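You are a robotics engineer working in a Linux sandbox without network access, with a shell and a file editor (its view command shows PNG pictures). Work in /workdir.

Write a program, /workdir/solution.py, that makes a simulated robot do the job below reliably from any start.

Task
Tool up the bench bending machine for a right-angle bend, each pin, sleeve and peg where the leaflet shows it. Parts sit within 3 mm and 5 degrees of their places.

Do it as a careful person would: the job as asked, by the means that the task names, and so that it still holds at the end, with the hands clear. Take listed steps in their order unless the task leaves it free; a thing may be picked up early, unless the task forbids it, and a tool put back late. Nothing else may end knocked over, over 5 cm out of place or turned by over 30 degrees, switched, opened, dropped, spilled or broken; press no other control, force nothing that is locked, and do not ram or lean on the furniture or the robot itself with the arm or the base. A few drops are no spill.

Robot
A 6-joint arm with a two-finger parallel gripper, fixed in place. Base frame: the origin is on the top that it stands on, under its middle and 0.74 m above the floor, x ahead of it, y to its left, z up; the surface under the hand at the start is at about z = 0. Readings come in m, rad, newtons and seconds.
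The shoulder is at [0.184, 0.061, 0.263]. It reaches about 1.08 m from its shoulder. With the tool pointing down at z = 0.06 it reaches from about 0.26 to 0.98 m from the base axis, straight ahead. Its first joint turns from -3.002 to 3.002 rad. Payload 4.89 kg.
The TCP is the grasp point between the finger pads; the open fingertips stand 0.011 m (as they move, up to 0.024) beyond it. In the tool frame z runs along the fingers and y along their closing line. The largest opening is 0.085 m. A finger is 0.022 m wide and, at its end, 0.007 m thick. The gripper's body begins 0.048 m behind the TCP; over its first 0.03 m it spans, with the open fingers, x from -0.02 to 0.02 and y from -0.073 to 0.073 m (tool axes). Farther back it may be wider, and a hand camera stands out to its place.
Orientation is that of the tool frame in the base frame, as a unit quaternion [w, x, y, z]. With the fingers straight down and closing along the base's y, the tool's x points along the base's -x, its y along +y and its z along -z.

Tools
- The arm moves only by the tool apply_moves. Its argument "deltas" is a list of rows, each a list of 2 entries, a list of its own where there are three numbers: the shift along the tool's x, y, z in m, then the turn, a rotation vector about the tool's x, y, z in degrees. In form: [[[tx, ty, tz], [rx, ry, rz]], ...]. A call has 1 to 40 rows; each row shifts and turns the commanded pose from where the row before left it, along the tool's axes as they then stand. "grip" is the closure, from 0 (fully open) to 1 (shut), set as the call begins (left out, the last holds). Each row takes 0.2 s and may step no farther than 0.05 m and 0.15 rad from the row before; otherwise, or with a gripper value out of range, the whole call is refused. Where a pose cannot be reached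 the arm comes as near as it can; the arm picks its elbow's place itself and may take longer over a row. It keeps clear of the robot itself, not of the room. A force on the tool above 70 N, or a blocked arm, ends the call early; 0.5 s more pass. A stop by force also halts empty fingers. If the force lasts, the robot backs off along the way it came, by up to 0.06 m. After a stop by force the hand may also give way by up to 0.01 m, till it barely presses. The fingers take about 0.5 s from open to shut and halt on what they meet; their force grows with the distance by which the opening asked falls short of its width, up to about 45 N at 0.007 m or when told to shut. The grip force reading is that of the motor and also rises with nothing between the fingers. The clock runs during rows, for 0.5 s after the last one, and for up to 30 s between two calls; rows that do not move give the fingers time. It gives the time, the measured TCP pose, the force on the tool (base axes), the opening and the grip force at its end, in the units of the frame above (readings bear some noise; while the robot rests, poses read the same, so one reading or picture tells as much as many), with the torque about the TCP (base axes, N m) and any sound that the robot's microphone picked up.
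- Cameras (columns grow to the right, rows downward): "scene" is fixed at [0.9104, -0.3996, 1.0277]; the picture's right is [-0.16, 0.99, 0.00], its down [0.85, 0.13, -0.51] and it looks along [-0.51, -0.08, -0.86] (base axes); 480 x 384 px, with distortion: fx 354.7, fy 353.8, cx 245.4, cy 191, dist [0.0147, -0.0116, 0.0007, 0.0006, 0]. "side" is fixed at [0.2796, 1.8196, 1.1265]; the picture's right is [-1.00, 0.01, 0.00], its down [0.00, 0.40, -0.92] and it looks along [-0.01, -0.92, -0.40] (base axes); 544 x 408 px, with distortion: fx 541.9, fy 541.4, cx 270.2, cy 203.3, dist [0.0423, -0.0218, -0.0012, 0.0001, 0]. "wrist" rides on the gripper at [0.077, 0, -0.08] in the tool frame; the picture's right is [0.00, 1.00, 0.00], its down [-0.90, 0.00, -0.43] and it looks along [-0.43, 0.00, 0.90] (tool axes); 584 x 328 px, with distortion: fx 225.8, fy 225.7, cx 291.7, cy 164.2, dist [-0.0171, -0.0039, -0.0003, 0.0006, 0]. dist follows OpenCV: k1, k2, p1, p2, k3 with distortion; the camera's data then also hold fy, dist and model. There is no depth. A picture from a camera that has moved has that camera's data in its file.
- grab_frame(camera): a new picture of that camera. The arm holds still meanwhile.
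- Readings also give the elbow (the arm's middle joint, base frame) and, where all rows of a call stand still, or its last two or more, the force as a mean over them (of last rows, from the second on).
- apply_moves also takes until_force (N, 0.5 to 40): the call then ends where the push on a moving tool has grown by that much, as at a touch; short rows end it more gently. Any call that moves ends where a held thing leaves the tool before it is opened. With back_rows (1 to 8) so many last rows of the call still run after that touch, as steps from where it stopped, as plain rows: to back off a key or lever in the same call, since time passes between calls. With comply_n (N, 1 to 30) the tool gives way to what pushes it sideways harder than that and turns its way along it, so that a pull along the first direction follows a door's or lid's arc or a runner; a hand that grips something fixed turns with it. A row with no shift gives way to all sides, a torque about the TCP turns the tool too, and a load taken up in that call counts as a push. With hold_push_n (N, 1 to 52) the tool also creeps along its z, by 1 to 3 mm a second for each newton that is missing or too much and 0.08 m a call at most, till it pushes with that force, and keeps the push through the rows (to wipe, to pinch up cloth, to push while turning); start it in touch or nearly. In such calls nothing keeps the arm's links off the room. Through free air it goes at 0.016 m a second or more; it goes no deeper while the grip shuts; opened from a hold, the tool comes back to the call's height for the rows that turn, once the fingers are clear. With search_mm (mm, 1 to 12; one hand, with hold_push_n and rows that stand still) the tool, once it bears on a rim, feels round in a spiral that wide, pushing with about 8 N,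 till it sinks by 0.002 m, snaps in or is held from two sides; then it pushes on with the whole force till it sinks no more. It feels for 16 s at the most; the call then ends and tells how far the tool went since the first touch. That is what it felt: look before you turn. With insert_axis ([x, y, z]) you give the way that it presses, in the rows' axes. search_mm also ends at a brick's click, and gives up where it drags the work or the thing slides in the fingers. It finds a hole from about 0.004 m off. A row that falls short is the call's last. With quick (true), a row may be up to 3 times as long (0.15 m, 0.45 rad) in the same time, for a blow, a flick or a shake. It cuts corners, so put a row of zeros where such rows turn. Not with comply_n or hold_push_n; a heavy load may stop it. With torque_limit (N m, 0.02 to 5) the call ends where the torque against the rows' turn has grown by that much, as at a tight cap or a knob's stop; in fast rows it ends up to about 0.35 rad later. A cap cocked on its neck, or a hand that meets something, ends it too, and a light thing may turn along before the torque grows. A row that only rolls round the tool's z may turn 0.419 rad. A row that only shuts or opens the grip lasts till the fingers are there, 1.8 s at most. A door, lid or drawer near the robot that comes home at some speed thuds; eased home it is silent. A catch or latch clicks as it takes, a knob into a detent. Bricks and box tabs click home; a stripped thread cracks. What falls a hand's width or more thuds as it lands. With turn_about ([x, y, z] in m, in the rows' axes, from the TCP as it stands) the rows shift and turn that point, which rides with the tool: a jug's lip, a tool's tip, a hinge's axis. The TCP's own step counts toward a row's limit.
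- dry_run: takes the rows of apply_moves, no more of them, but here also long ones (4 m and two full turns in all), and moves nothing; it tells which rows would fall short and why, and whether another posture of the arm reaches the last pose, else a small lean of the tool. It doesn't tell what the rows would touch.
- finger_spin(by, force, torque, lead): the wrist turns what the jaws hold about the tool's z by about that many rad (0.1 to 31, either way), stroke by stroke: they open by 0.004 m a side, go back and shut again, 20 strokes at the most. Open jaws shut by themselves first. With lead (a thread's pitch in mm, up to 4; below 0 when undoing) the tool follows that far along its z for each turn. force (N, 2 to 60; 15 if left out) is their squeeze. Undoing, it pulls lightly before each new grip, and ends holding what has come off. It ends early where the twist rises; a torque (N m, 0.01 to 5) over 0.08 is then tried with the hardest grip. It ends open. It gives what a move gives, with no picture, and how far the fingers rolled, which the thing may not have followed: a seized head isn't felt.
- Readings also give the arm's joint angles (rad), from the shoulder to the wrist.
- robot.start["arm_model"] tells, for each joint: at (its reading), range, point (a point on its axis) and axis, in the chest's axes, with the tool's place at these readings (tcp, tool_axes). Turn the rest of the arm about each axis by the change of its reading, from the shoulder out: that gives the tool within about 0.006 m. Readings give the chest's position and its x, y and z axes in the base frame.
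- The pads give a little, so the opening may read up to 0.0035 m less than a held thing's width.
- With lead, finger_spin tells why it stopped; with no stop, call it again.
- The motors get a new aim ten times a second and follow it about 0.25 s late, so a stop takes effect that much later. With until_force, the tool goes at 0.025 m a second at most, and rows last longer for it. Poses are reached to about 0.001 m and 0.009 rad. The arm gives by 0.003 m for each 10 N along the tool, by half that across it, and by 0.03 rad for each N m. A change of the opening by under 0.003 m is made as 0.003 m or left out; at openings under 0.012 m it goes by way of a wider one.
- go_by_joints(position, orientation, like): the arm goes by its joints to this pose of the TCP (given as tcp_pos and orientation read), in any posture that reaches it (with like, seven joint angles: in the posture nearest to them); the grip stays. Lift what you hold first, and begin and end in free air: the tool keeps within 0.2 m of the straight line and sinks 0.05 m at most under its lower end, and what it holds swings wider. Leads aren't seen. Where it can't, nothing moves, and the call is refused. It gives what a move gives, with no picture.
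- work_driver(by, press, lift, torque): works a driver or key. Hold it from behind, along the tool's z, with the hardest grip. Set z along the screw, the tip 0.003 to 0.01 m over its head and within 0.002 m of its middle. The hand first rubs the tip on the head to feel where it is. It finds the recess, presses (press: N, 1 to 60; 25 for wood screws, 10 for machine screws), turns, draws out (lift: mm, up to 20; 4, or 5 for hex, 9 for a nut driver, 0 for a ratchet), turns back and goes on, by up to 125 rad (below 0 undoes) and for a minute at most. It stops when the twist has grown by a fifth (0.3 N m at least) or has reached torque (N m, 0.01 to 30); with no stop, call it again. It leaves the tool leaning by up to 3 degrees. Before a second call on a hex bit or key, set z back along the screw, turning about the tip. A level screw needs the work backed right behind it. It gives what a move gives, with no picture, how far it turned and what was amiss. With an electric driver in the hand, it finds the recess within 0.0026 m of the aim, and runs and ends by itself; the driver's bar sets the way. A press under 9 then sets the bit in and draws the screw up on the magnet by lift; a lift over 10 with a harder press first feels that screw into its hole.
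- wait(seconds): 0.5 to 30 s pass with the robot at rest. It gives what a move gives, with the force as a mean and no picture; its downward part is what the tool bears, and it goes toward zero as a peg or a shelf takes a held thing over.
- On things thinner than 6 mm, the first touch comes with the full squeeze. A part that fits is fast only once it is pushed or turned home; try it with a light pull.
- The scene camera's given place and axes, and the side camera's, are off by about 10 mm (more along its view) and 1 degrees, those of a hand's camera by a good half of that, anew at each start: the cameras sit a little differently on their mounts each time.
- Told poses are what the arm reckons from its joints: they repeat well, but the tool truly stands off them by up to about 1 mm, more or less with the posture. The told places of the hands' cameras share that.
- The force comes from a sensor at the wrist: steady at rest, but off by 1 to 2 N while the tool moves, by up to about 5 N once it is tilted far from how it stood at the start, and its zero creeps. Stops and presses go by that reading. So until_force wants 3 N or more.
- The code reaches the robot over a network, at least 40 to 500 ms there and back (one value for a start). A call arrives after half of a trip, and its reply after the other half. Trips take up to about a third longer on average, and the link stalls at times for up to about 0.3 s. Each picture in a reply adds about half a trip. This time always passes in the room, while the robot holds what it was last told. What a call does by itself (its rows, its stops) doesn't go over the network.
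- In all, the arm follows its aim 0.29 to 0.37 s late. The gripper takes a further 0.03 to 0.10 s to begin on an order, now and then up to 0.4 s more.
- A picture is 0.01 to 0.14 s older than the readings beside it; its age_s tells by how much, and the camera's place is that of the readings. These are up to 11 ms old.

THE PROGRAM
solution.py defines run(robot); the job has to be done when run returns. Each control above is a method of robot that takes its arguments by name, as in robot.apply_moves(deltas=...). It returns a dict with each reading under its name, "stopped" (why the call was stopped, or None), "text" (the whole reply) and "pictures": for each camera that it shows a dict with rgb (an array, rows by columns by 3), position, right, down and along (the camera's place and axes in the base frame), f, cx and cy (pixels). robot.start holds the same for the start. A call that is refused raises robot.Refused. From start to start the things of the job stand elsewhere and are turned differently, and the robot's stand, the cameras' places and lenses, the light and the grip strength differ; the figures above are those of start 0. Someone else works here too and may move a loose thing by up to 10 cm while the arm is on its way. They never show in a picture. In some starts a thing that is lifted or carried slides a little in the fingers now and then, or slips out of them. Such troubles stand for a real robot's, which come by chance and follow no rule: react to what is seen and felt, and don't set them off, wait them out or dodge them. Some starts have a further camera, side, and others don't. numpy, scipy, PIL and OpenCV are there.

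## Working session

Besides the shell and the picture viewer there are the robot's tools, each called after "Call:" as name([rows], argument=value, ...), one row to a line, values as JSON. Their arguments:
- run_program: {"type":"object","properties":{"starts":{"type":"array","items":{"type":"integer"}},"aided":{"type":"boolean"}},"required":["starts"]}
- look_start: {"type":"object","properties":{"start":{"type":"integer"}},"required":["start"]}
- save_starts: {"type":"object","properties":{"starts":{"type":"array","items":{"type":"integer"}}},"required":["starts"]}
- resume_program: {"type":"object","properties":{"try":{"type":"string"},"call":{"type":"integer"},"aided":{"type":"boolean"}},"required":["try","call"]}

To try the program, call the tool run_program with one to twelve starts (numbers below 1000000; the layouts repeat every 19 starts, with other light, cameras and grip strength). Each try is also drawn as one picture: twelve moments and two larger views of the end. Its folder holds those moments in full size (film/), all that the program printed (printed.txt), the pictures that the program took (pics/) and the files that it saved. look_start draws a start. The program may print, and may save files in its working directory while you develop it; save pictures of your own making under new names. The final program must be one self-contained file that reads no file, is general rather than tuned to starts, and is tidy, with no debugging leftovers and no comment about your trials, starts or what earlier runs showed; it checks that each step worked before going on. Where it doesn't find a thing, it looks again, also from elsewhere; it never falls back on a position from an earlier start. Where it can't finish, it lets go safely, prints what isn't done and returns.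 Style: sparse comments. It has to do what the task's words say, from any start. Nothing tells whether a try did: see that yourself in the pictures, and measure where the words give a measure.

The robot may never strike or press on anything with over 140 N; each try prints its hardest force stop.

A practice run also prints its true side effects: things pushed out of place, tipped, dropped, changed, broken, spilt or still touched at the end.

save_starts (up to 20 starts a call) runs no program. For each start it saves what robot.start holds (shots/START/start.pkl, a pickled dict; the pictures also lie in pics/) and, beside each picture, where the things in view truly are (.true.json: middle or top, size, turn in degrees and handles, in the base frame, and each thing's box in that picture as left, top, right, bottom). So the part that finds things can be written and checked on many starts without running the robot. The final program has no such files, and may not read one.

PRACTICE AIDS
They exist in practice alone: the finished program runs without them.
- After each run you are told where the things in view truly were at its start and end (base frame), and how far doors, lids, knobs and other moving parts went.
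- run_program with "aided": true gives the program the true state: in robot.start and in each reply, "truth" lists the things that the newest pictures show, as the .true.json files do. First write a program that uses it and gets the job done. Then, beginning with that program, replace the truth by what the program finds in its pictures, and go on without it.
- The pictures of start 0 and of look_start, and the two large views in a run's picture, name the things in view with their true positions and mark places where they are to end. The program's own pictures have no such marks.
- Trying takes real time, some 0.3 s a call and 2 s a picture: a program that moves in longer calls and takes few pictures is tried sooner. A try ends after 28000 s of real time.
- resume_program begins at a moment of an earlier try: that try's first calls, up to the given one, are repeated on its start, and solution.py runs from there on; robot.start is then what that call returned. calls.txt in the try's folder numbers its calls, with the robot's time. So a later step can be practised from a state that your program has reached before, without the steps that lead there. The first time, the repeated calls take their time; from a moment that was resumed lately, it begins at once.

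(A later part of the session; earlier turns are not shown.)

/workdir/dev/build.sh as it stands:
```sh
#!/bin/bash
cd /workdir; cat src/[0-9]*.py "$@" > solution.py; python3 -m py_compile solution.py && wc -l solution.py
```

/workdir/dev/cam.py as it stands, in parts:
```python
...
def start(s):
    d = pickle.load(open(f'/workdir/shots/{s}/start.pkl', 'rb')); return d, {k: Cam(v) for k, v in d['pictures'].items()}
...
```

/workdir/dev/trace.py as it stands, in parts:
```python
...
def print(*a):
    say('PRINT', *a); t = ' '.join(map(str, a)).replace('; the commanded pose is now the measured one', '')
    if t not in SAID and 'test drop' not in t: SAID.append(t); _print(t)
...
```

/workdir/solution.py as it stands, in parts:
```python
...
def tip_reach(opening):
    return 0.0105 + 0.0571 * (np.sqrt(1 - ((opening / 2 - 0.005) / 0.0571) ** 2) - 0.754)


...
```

Call:
run_program(starts=[103011,103012,103013,103014,103015,103016,103017,103018,103019,103020])

```text
start 103011: the program ran to its end; ended at 458 s after 220 calls; force stops 0; side effects: none; picture: runs/045_start103011/film.png
truly, at the start (base frame, m): hardened pin middle [0.146, 0.76, 0.039], turned 148.0 degrees; large former middle [0.275, 0.134, 0.015], turned -14.0 degrees; hardened pin middle [0.171, 0.601, 0.039], turned 74.0 degrees; bright roller middle [0.279, -0.008, 0.015], turned -109.0 degrees; hardened pin middle [0.312, 0.719, 0.039], turned 17.0 degrees; stop sleeve middle [0.22, 0.068, 0.019], turned -178.0 degrees; angle peg middle [0.419, 0.628, 0.011], turned -171.0 degrees
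truly, at the end (base frame, m): hardened pin middle [0.315, 0.366, 0.081], turned 107.0 degrees; large former middle [0.315, 0.366, 0.087], turned 23.0 degrees; hardened pin middle [0.283, 0.513, 0.081], turned 60.0 degrees; bright roller middle [0.247, 0.32, 0.087], turned -63.0 degrees; hardened pin middle [0.247, 0.32, 0.081], turned -1.0 degrees; stop sleeve middle [0.283, 0.513, 0.091], turned -167.0 degrees; angle peg middle [0.427, 0.346, 0.074], turned -66.0 degrees; leaflet middle [0.497, -0.039, 0.133], turned -103.0 degrees

start 103012: the program ran to its end; ended at 414 s after 197 calls; force stops 0; side effects: none; picture: runs/045_start103012/film.png
truly, at the start (base frame, m): hardened pin middle [0.458, -0.622, 0.039], turned -123.0 degrees; large former middle [0.178, -0.267, 0.015], turned 160.0 degrees; hardened pin middle [0.404, -0.509, 0.039], turned 87.0 degrees; bright roller middle [0.048, -0.309, 0.015], turned 62.0 degrees; hardened pin middle [0.48, -0.687, 0.039], turned -2.0 degrees; stop sleeve middle [-0.087, -0.412, 0.019], turned -32.0 degrees; angle peg middle [0.275, -0.788, 0.03], turned 147.0 degrees
truly, at the end (base frame, m): hardened pin middle [0.179, -0.456, 0.081], turned -146.0 degrees; large former middle [0.17, -0.536, 0.087], turned 157.0 degrees; hardened pin middle [0.17, -0.537, 0.081], turned 64.0 degrees; bright roller middle [0.18, -0.455, 0.087], turned 100.0 degrees; hardened pin middle [0.301, -0.61, 0.081], turned -15.0 degrees; stop sleeve middle [0.301, -0.61, 0.091], turned 35.0 degrees; angle peg middle [0.08, -0.608, 0.074], turned 123.0 degrees

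start 103013: the program ran to its end; ended at 409 s after 187 calls; force stops 0; side effects: none; picture: runs/045_start103013/film.png
truly, at the start (base frame, m): hardened pin middle [0.56, -0.483, 0.039], turned 139.0 degrees; large former middle [0.299, -0.221, 0.015], turned 138.0 degrees; hardened pin middle [0.511, -0.431, 0.039], turned -144.0 degrees; bright roller middle [-0.161, -0.327, 0.015], turned -143.0 degrees; hardened pin middle [0.458, -0.712, 0.043], turned 165.0 degrees; stop sleeve middle [-0.034, -0.36, 0.019], turned -165.0 degrees; angle peg middle [0.324, -0.65, 0.024], turned 165.0 degrees; pin holder middle [0.44, -0.678, 0.014], turned 165.0 degrees
truly, at the end (base frame, m): hardened pin middle [0.169, -0.384, 0.081], turned 101.0 degrees; large former middle [0.183, -0.465, 0.087], turned 113.0 degrees; hardened pin middle [0.183, -0.465, 0.081], turned 179.0 degrees; bright roller middle [0.169, -0.384, 0.087], turned -109.0 degrees; hardened pin middle [0.328, -0.499, 0.081], turned 163.0 degrees; stop sleeve middle [0.328, -0.499, 0.091], turned -104.0 degrees; angle peg middle [0.115, -0.557, 0.074], turned 146.0 degrees; leaflet middle [-0.253, -0.454, 0.133], turned 145.0 degrees

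start 103014: the program ran to its end; ended at 418 s after 185 calls; force stops 0; side effects: none; picture: runs/045_start103014/film.png
truly, at the start (base frame, m): hardened pin middle [0.607, -0.507, 0.039], turned -99.0 degrees; large former middle [0.369, -0.159, 0.015], turned 38.0 degrees; hardened pin middle [0.556, -0.314, 0.039], turned -175.0 degrees; bright roller middle [0.036, -0.409, 0.015], turned 50.0 degrees; hardened pin middle [0.61, -0.588, 0.039], turned -141.0 degrees; stop sleeve middle [0.1, -0.269, 0.019], turned 168.0 degrees; angle peg middle [0.524, -0.621, 0.028], turned 100.0 degrees; leaflet middle [-0.108, -0.507, 0.133], turned 145.0 degrees
truly, at the end (base frame, m): hardened pin middle [0.302, -0.379, 0.081], turned -125.0 degrees; large former middle [0.317, -0.459, 0.087], turned 15.0 degrees; hardened pin middle [0.462, -0.492, 0.081], turned 170.0 degrees; bright roller middle [0.302, -0.379, 0.087], turned 94.0 degrees; hardened pin middle [0.316, -0.459, 0.081], turned -156.0 degrees; stop sleeve middle [0.462, -0.492, 0.091], turned -116.0 degrees; angle peg middle [0.25, -0.552, 0.074], turned 83.0 degrees; pin holder middle [0.517, -0.661, 0.014], turned 126.0 degrees

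start 103015: the program ran to its end; ended at 400 s after 189 calls; force stops 0; side effects: none; picture: runs/045_start103015/film.png
truly, at the start (base frame, m): hardened pin middle [0.546, -0.606, 0.043], turned -179.0 degrees; large former middle [0.288, -0.125, 0.015], turned 35.0 degrees; hardened pin middle [0.428, -0.352, 0.039], turned -137.0 degrees; bright roller middle [0.041, -0.247, 0.015], turned 159.0 degrees; hardened pin middle [0.587, -0.674, 0.039], turned 113.0 degrees; stop sleeve middle [-0.027, -0.29, 0.019], turned 150.0 degrees; angle peg middle [0.421, -0.587, 0.024], turned 5.0 degrees; leaflet middle [-0.249, -0.416, 0.133], turned 155.0 degrees
truly, at the end (base frame, m): hardened pin middle [0.232, -0.423, 0.081], turned 159.0 degrees; large former middle [0.233, -0.423, 0.087], turned 21.0 degrees; hardened pin middle [0.38, -0.45, 0.081], turned -149.0 degrees; bright roller middle [0.215, -0.343, 0.087], turned -127.0 degrees; hardened pin middle [0.215, -0.343, 0.081], turned 86.0 degrees; stop sleeve middle [0.379, -0.45, 0.091], turned -135.0 degrees; angle peg middle [0.17, -0.519, 0.074], turned -24.0 degrees; pin holder middle [0.521, -0.634, 0.014], turned -179.0 degrees

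start 103016: the program ran to its end; ended at 638 s after 317 calls; force stops 0; side effects: none; picture: runs/045_start103016/film.png
truly, at the start (base frame, m): hardened pin middle [0.507, -0.51, 0.039], turned 111.0 degrees; large former middle [0.027, -0.28, 0.015], turned -169.0 degrees; hardened pin middle [0.448, -0.483, 0.039], turned -73.0 degrees; bright roller middle [-0.12, -0.41, 0.015], turned 124.0 degrees; hardened pin middle [0.484, -0.767, 0.043], turned 142.0 degrees; stop sleeve middle [-0.017, -0.393, 0.019], turned -155.0 degrees; angle peg middle [0.399, -0.708, 0.011], turned -123.0 degrees
truly, at the end (base frame, m): hardened pin middle [0.337, -0.572, 0.081], turned 110.0 degrees; large former middle [0.194, -0.528, 0.087], turned -106.0 degrees; hardened pin middle [0.194, -0.528, 0.081], turned -100.0 degrees; bright roller middle [0.187, -0.447, 0.087], turned 156.0 degrees; hardened pin middle [0.187, -0.447, 0.081], turned 120.0 degrees; stop sleeve middle [0.337, -0.572, 0.091], turned -77.0 degrees; angle peg middle [0.121, -0.616, 0.074], turned -54.0 degrees
The pin front right in the turntable: it slipped out of the fingers
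The pin front right in the turntable: it slipped out of the fingers
The stop sleeve on the pin in the left rail: it slipped out of the fingers
The large former on the centre pin: stopped on the way: stopped in row 5: the held thing left the tool; the commanded pose is now the measured one

start 103017: the program ran to its end; ended at 497 s after 225 calls; force stops 0; side effects: none; picture: runs/045_start103017/film.png
truly, at the start (base frame, m): hardened pin middle [0.58, -0.593, 0.039], turned -81.0 degrees; large former middle [0.161, -0.271, 0.015], turned 158.0 degrees; hardened pin middle [0.398, -0.476, 0.039], turned 52.0 degrees; bright roller middle [-0.067, -0.289, 0.015], turned -55.0 degrees; hardened pin middle [0.501, -0.497, 0.039], turned -24.0 degrees; stop sleeve middle [0.024, -0.353, 0.019], turned 93.0 degrees; angle peg middle [0.367, -0.767, 0.011], turned -94.0 degrees; leaflet middle [-0.252, -0.421, 0.133], turned 121.0 degrees
truly, at the end (base frame, m): hardened pin middle [0.188, -0.539, 0.081], turned -110.0 degrees; large former middle [0.189, -0.539, 0.087], turned -155.0 degrees; hardened pin middle [0.328, -0.593, 0.081], turned 45.0 degrees; bright roller middle [0.186, -0.457, 0.087], turned -16.0 degrees; hardened pin middle [0.186, -0.457, 0.081], turned -61.0 degrees; stop sleeve middle [0.328, -0.593, 0.091], turned 148.0 degrees; angle peg middle [0.109, -0.622, 0.074], turned -22.0 degrees

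start 103018: the program ran to its end; ended at 583 s after 244 calls; force stops 0; side effects: none; picture: runs/045_start103018/film.png
truly, at the start (base frame, m): hardened pin middle [0.601, -0.397, 0.039], turned -174.0 degrees; large former middle [0.373, -0.248, 0.015], turned 109.0 degrees; hardened pin middle [0.569, -0.461, 0.039], turned -77.0 degrees; bright roller middle [0.223, -0.156, 0.015], turned -180.0 degrees; hardened pin middle [0.547, -0.718, 0.039], turned -24.0 degrees; stop sleeve middle [0.023, -0.245, 0.019], turned -180.0 degrees; angle peg middle [0.46, -0.579, 0.024], turned 99.0 degrees
truly, at the end (base frame, m): hardened pin middle [0.249, -0.322, 0.081], turned 149.0 degrees; large former middle [0.259, -0.404, 0.087], turned 88.0 degrees; hardened pin middle [0.403, -0.443, 0.081], turned -92.0 degrees; bright roller middle [0.248, -0.323, 0.087], turned 175.0 degrees; hardened pin middle [0.259, -0.404, 0.081], turned -43.0 degrees; stop sleeve middle [0.403, -0.444, 0.091], turned -115.0 degrees; angle peg middle [0.188, -0.494, 0.074], turned 77.0 degrees; pin holder middle [0.532, -0.55, 0.014], turned 142.0 degrees
The bright roller on the front right pin: the fingers missed

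start 103019: the program ran to its end; ended at 491 s after 198 calls; force stops 0; side effects: none; picture: runs/045_start103019/film.png
truly, at the start (base frame, m): hardened pin middle [0.415, -0.727, 0.039], turned 97.0 degrees; large former middle [-0.018, -0.334, 0.015], turned -59.0 degrees; hardened pin middle [0.323, -0.75, 0.039], turned 150.0 degrees; bright roller middle [0.316, -0.536, 0.015], turned 34.0 degrees; hardened pin middle [0.495, -0.844, 0.039], turned -157.0 degrees; stop sleeve middle [-0.155, -0.424, 0.019], turned 118.0 degrees; angle peg middle [0.251, -0.833, 0.024], turned 131.0 degrees
truly, at the end (base frame, m): hardened pin middle [0.137, -0.537, 0.081], turned 74.0 degrees; large former middle [0.132, -0.619, 0.087], turned -26.0 degrees; hardened pin middle [0.266, -0.684, 0.081], turned 148.0 degrees; bright roller middle [0.137, -0.537, 0.087], turned 14.0 degrees; hardened pin middle [0.132, -0.619, 0.081], turned 173.0 degrees; stop sleeve middle [0.267, -0.684, 0.091], turned 166.0 degrees; angle peg middle [0.045, -0.694, 0.074], turned 112.0 degrees

start 103020: the program ran to its end; ended at 429 s after 209 calls; force stops 1, the hardest at 70 N; side effects: none; picture: runs/045_start103020/film.png
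truly, at the start (base frame, m): hardened pin middle [0.737, -0.611, 0.039], turned 162.0 degrees; large former middle [-0.031, -0.365, 0.015], turned 155.0 degrees; hardened pin middle [0.576, -0.491, 0.039], turned 1.0 degrees; bright roller middle [0.406, -0.279, 0.015], turned -57.0 degrees; hardened pin middle [0.533, -0.712, 0.043], turned 147.0 degrees; stop sleeve middle [0.109, -0.424, 0.019], turned -55.0 degrees; angle peg middle [0.49, -0.684, 0.03], turned 147.0 degrees; leaflet middle [-0.168, -0.526, 0.133], turned 158.0 degrees
truly, at the end (base frame, m): hardened pin middle [0.309, -0.514, 0.081], turned 128.0 degrees; large former middle [0.309, -0.514, 0.087], turned -146.0 degrees; hardened pin middle [0.458, -0.534, 0.081], turned -9.0 degrees; bright roller middle [0.288, -0.435, 0.087], turned -75.0 degrees; hardened pin middle [0.288, -0.435, 0.081], turned 137.0 degrees; stop sleeve middle [0.458, -0.534, 0.091], turned -15.0 degrees; angle peg middle [0.252, -0.613, 0.074], turned 132.0 degrees; pin holder middle [0.527, -0.675, 0.014], turned 147.0 degrees
The large former on the centre pin: the fingers missed
```

```bash
cd /workdir && cat > dev/ends5.py <<'E'
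import numpy as np
# centre pin, former, front right pin, roller, rail pin, stop sleeve, peg (true end x, y in mm)
D={1:'308 -514 308 -514 288 -435 287 -435 457 -533 456 -534 252 -612',2:'176 -544 176 -543 177 -462 177 -462 314 -601 314 -601 94 -624',
3:'191 -509 191 -510 192 -427 191 -427 330 -566 330 -567 110 -590',4:'147 -527 147 -528 160 -446 159 -446 276 -604 276 -604 56 -596',
5:'100 -507 101 -507 105 -425 105 -424 235 -572 235 -573 14 -583',6:'81 -614 81 -613 96 -533 96 -533 207 -694 207 -694 -13 -679',
7:'283 -519 283 -519 267 -438 266 -438 430 -547 430 -547 220 -614',8:'183 -506 183 -506 175 -425 175 -425 326 -549 327 -549 110 -594',
9:'477 -128 477 -128 412 -78 412 -79 607 -53 607 -53 492 -242',10:'244 -506 244 -506 236 -424 236 -424 387 -549 387 -549 170 -594',
11:'315 366 315 366 247 320 247 320 283 513 283 513 427 346',12:'170 -537 170 -536 179 -456 180 -455 301 -610 301 -610 80 -608',
13:'183 -465 183 -465 169 -384 169 -384 328 -499 328 -499 115 -557',14:'316 -459 317 -459 302 -379 302 -379 462 -492 462 -492 250 -552',
15:'232 -423 233 -423 215 -343 215 -343 380 -450 379 -450 170 -519',16:'194 -528 194 -528 187 -447 187 -447 337 -572 337 -572 121 -616',
17:'188 -539 189 -539 186 -457 186 -457 328 -593 328 -593 109 -622',18:'259 -404 259 -404 249 -322 248 -323 403 -443 403 -444 188 -494',
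19:'132 -619 132 -619 137 -537 137 -537 266 -684 267 -684 45 -694',20:'309 -514 309 -514 288 -435 288 -435 458 -534 458 -534 252 -613'}
N=np.array([0,0,58-58j,58-58j,-138-58j,-138-58j,114j]); N=N-N.mean(); out=[]
for k,s in D.items():
    a=np.array(s.split(),float); z=a[::2]+1j*a[1::2]; z=z-z.mean(); r=(z*N.conj()).sum(); out.append(round(float(abs(z-N*r/abs(r)).max()),1))
print(out)
E
python3 dev/ends5.py; cat runs/04[45]*/printed.txt | sed 's/.*\(slipped\|left the tool\|missed\).*/\1/' | sort | uniq -c
sed -n 30,209p runs/045_start103020/calls.txt | awk '{printf "%s:%s%s%s ", $1,$2, ($4=="grab_frame"?"[G]":($4=="go_by_joints"?"[J]":"")), (NF>4?"<"$0">":"")}'; echo; ls runs/045_start103020/pics | grep png | tr '\n' ' '
```

```text
[1.2, 0.8, 0.7, 0.8, 1.2, 0.6, 0.8, 0.7, 0.7, 1.0, 0.5, 1.0, 0.7, 1.0, 0.8, 0.5, 0.9, 0.8, 1.0, 0.5]
      2 left the tool
      2 missed
      8 slipped
30:90.0 31:90.1[G] 32:92.1 33:95.1 34:95.2[G] 35:96.4 36:99.0 37:99.9 38:100.8 39:101.8 40:102.9 41:105.5 42:110.0 43:110.2[G] 44:112.6 45:113.5 46:114.5 47:115.4 48:117.7 49:119.2 50:121.0 51:121.1[G] 52:122.9 53:127.3 54:127.4[G] 55:128.7 56:132.3 57:133.2 58:134.2 59:135.1 60:136.4 61:140.0 62:145.3 63:145.5[G] 64:147.9 65:148.8 66:149.8 67:150.7 68:153.2 69:154.3 70:156.1 71:156.2[G] 72:158.0 73:160.7 74:160.9[G] 75:162.2 76:164.8 77:165.7 78:166.7 79:168.4 80:171.1 81:174.1 82:174.2[G] 83:176.6 84:177.5 85:178.5 86:181.0 87:182.1 88:183.9 89:184.0[G] 90:185.6 91:191.6 92:191.7[G] 93:193.1 94:196.9 95:197.9 96:198.8 97:199.8 98:201.7 99:205.5 100:211.0 101:211.1[G] 102:213.5 103:214.4 104:215.4 105:218.7 106:219.8 107:221.7 108:222.0[G] 109:223.8 110:226.2 111:226.3[G] 112:227.5 113:231.6 114:232.5 115:234.0 116:238.1 117:241.1 118:241.3[G] 119:244.0 120:244.9 121:247.8 122:249.0 123:250.9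 124:251.1[G] 125:252.9 126:259.4 127:259.6[G] 128:260.8 129:264.7 130:265.7 131:266.6 132:267.5 133:269.0 134:270.5 135:274.5 136:276.1 137:276.2[G] 138:281.0 139:281.2[G] 140:284.8 141:284.9[G] 142:287.7 143:287.9[G] 144:290.5 145:290.7[G] 146:296.3 147:296.4[G] 148:300.1 149:300.2[G] 150:303.7 151:303.8[G] 152:308.1 153:308.2[G] 154:317.2 155:318.6 156:318.7[G] 157:326.0 158:326.1[G] 159:327.4 160:331.3 161:332.2 162:333.1 163:335.1 164:339.0 165:343.0 166:343.1[G] 167:345.6 168:346.5 169:349.7 170:350.9 171:352.8 172:352.9[G] 173:354.6 174:359.4 175:359.5[G] 176:360.9 177:364.3 178:365.2 179:366.2 180:367.1 181:368.3 182:371.7 183:375.2 184:375.3[G] 185:377.9 186:378.8 187:379.7 188:380.7 189:382.3 190:389.1 191:391.4 192:393.0 193:394.5 194:395.9 195:397.0 196:399.5 197:401.9 198:404.2 199:406.5 200:407.7 201:407.8[G] 202:409.6 203:412.1 204:412.3[G] 205:416.1 206:416.3[G] 207:421.9 208:422.1[G] 209:428.8 
000_scene.png 000_side.png 000_wrist.png 004_wrist.png 006_wrist.png 009_wrist.png 011_wrist.png 014_wrist.png 016_wrist.png 019_wrist.png 021_wrist.png 024_wrist.png 026_wrist.png 029_wrist.png 031_wrist.png 034_wrist.png 036_wrist.png 039_wrist.png 043_wrist.png 054_wrist.png 063_wrist.png 067_wrist.png 078_wrist.png 087_wrist.png 090_wrist.png 100_wrist.png 108_wrist.png 112_wrist.png 122_wrist.png 130_wrist.png 134_wrist.png 142_wrist.png 149_wrist.png 152_wrist.png 163_wrist.png 166_wrist.png 168_wrist.png 170_wrist.png 172_wrist.png 175_wrist.png 177_wrist.png 179_wrist.png 181_wrist.png 185_wrist.png 187_wrist.png 196_wrist.png 203_wrist.png 206_wrist.png 216_wrist.png 234_wrist.png 238_wrist.png 240_wrist.png 242_wrist.png 
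```

View /workdir/runs/045_start103020/film.png

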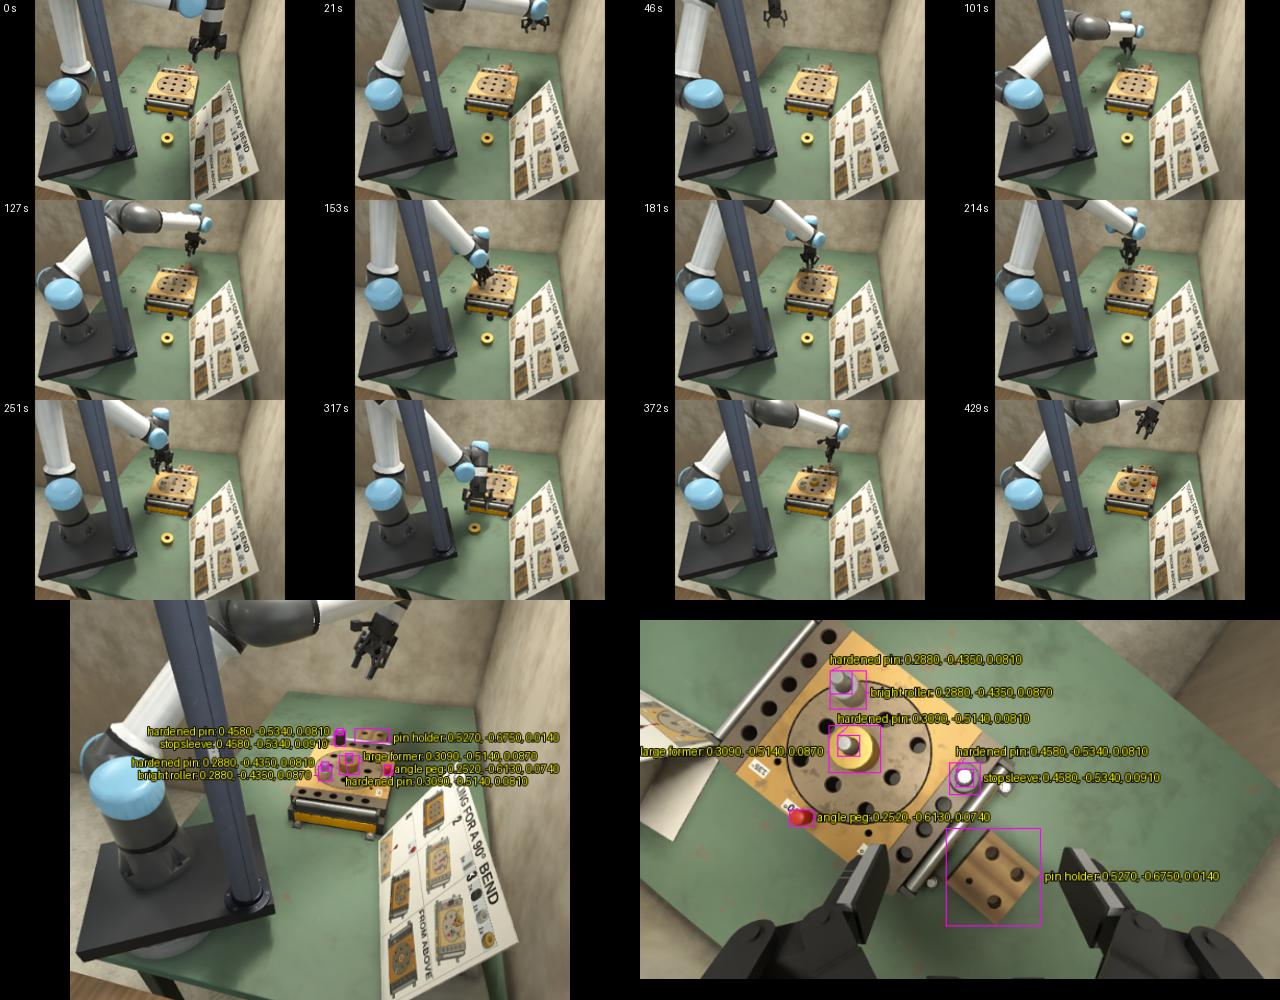

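```bash
cd /workdir && cat > dev/x11.py <<'E'


# ==== development only
def run(robot):
    print(robot.start['text'])
E
dev/build.sh dev/x11.py; python3 -c "
import solution as s
print([round(s.tip_reach(o),4) for o in (.082,.058,.05,.038,.03,.022,.014,0)])"
```

```text
1909 solution.py
[np.float64(0.0118), np.float64(0.0193), np.float64(0.0209), np.float64(0.0228), np.float64(0.0237), np.float64(0.0242), np.float64(0.0245), np.float64(0.0243)]
```

Call:
resume_program(try="045_start103020", call=133)

```text
start 103020: the program ran to its end; ended at 269 s after 0 calls; force stops 1, the hardest at 70 N; side effects: none; picture: runs/046_start103020/film.png
truly, at the start (base frame, m): hardened pin middle [0.737, -0.611, 0.039], turned 162.0 degrees; large former middle [-0.031, -0.365, 0.015], turned 155.0 degrees; hardened pin middle [0.576, -0.491, 0.039], turned 1.0 degrees; bright roller middle [0.406, -0.279, 0.015], turned -57.0 degrees; hardened pin middle [0.533, -0.712, 0.043], turned 147.0 degrees; stop sleeve middle [0.109, -0.424, 0.019], turned -55.0 degrees; angle peg middle [0.49, -0.684, 0.03], turned 147.0 degrees; leaflet middle [-0.168, -0.526, 0.133], turned 158.0 degrees
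truly, at the end (base frame, m): hardened pin middle [0.309, -0.513, 0.081], turned 128.0 degrees; large former middle [0.048, -0.325, 0.015], turned 156.0 degrees; hardened pin middle [0.458, -0.534, 0.081], turned -9.0 degrees; hardened pin middle [0.288, -0.435, 0.081], turned 137.0 degrees; stop sleeve middle [0.458, -0.534, 0.091], turned -15.0 degrees; angle peg middle [0.49, -0.684, 0.03], turned 147.0 degrees; leaflet middle [-0.168, -0.526, 0.133], turned 158.0 degrees
time_s: 269.0
tcp_pos: [-0.0264, -0.3669, 0.026]
orientation: [-0.252, 0.189, 0.948, 0.049]
contact_force: [-1.1, -1.7, 1.7]
mean force: [1.41, 0.45, 5.38]
wrist_torque: [0.05, -0.05, -0.06]
opening: 0.0
grasp_force: 19.8
joint angles: [-1.841, 0.538, 0.0, 2.417, 2.889, 2.084, -1.431]
elbow: [0.0091, -0.2111, 0.628]
joints allow a turn about the tool's z of: [4.363, -1.571]
chest position: [0.0002, 0.0001, 0.2631]
chest axes: [[1.0, 0.0, 0.0], [0.0, 1.0, 0.0], [0.0, 0.0, 1.0]]
stops so far: 1, the hardest at 70 N
stopped in row 1: the force on the tool passed its limit at 70 N (the readings are from after the stop); the commanded pose is now the measured one
```

```bash
cd /workdir && dev/build.sh && md5sum solution.py
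```

```text
1904 solution.py
9bea23a44ca8b4ec8b77ff69508183c2  solution.py
```

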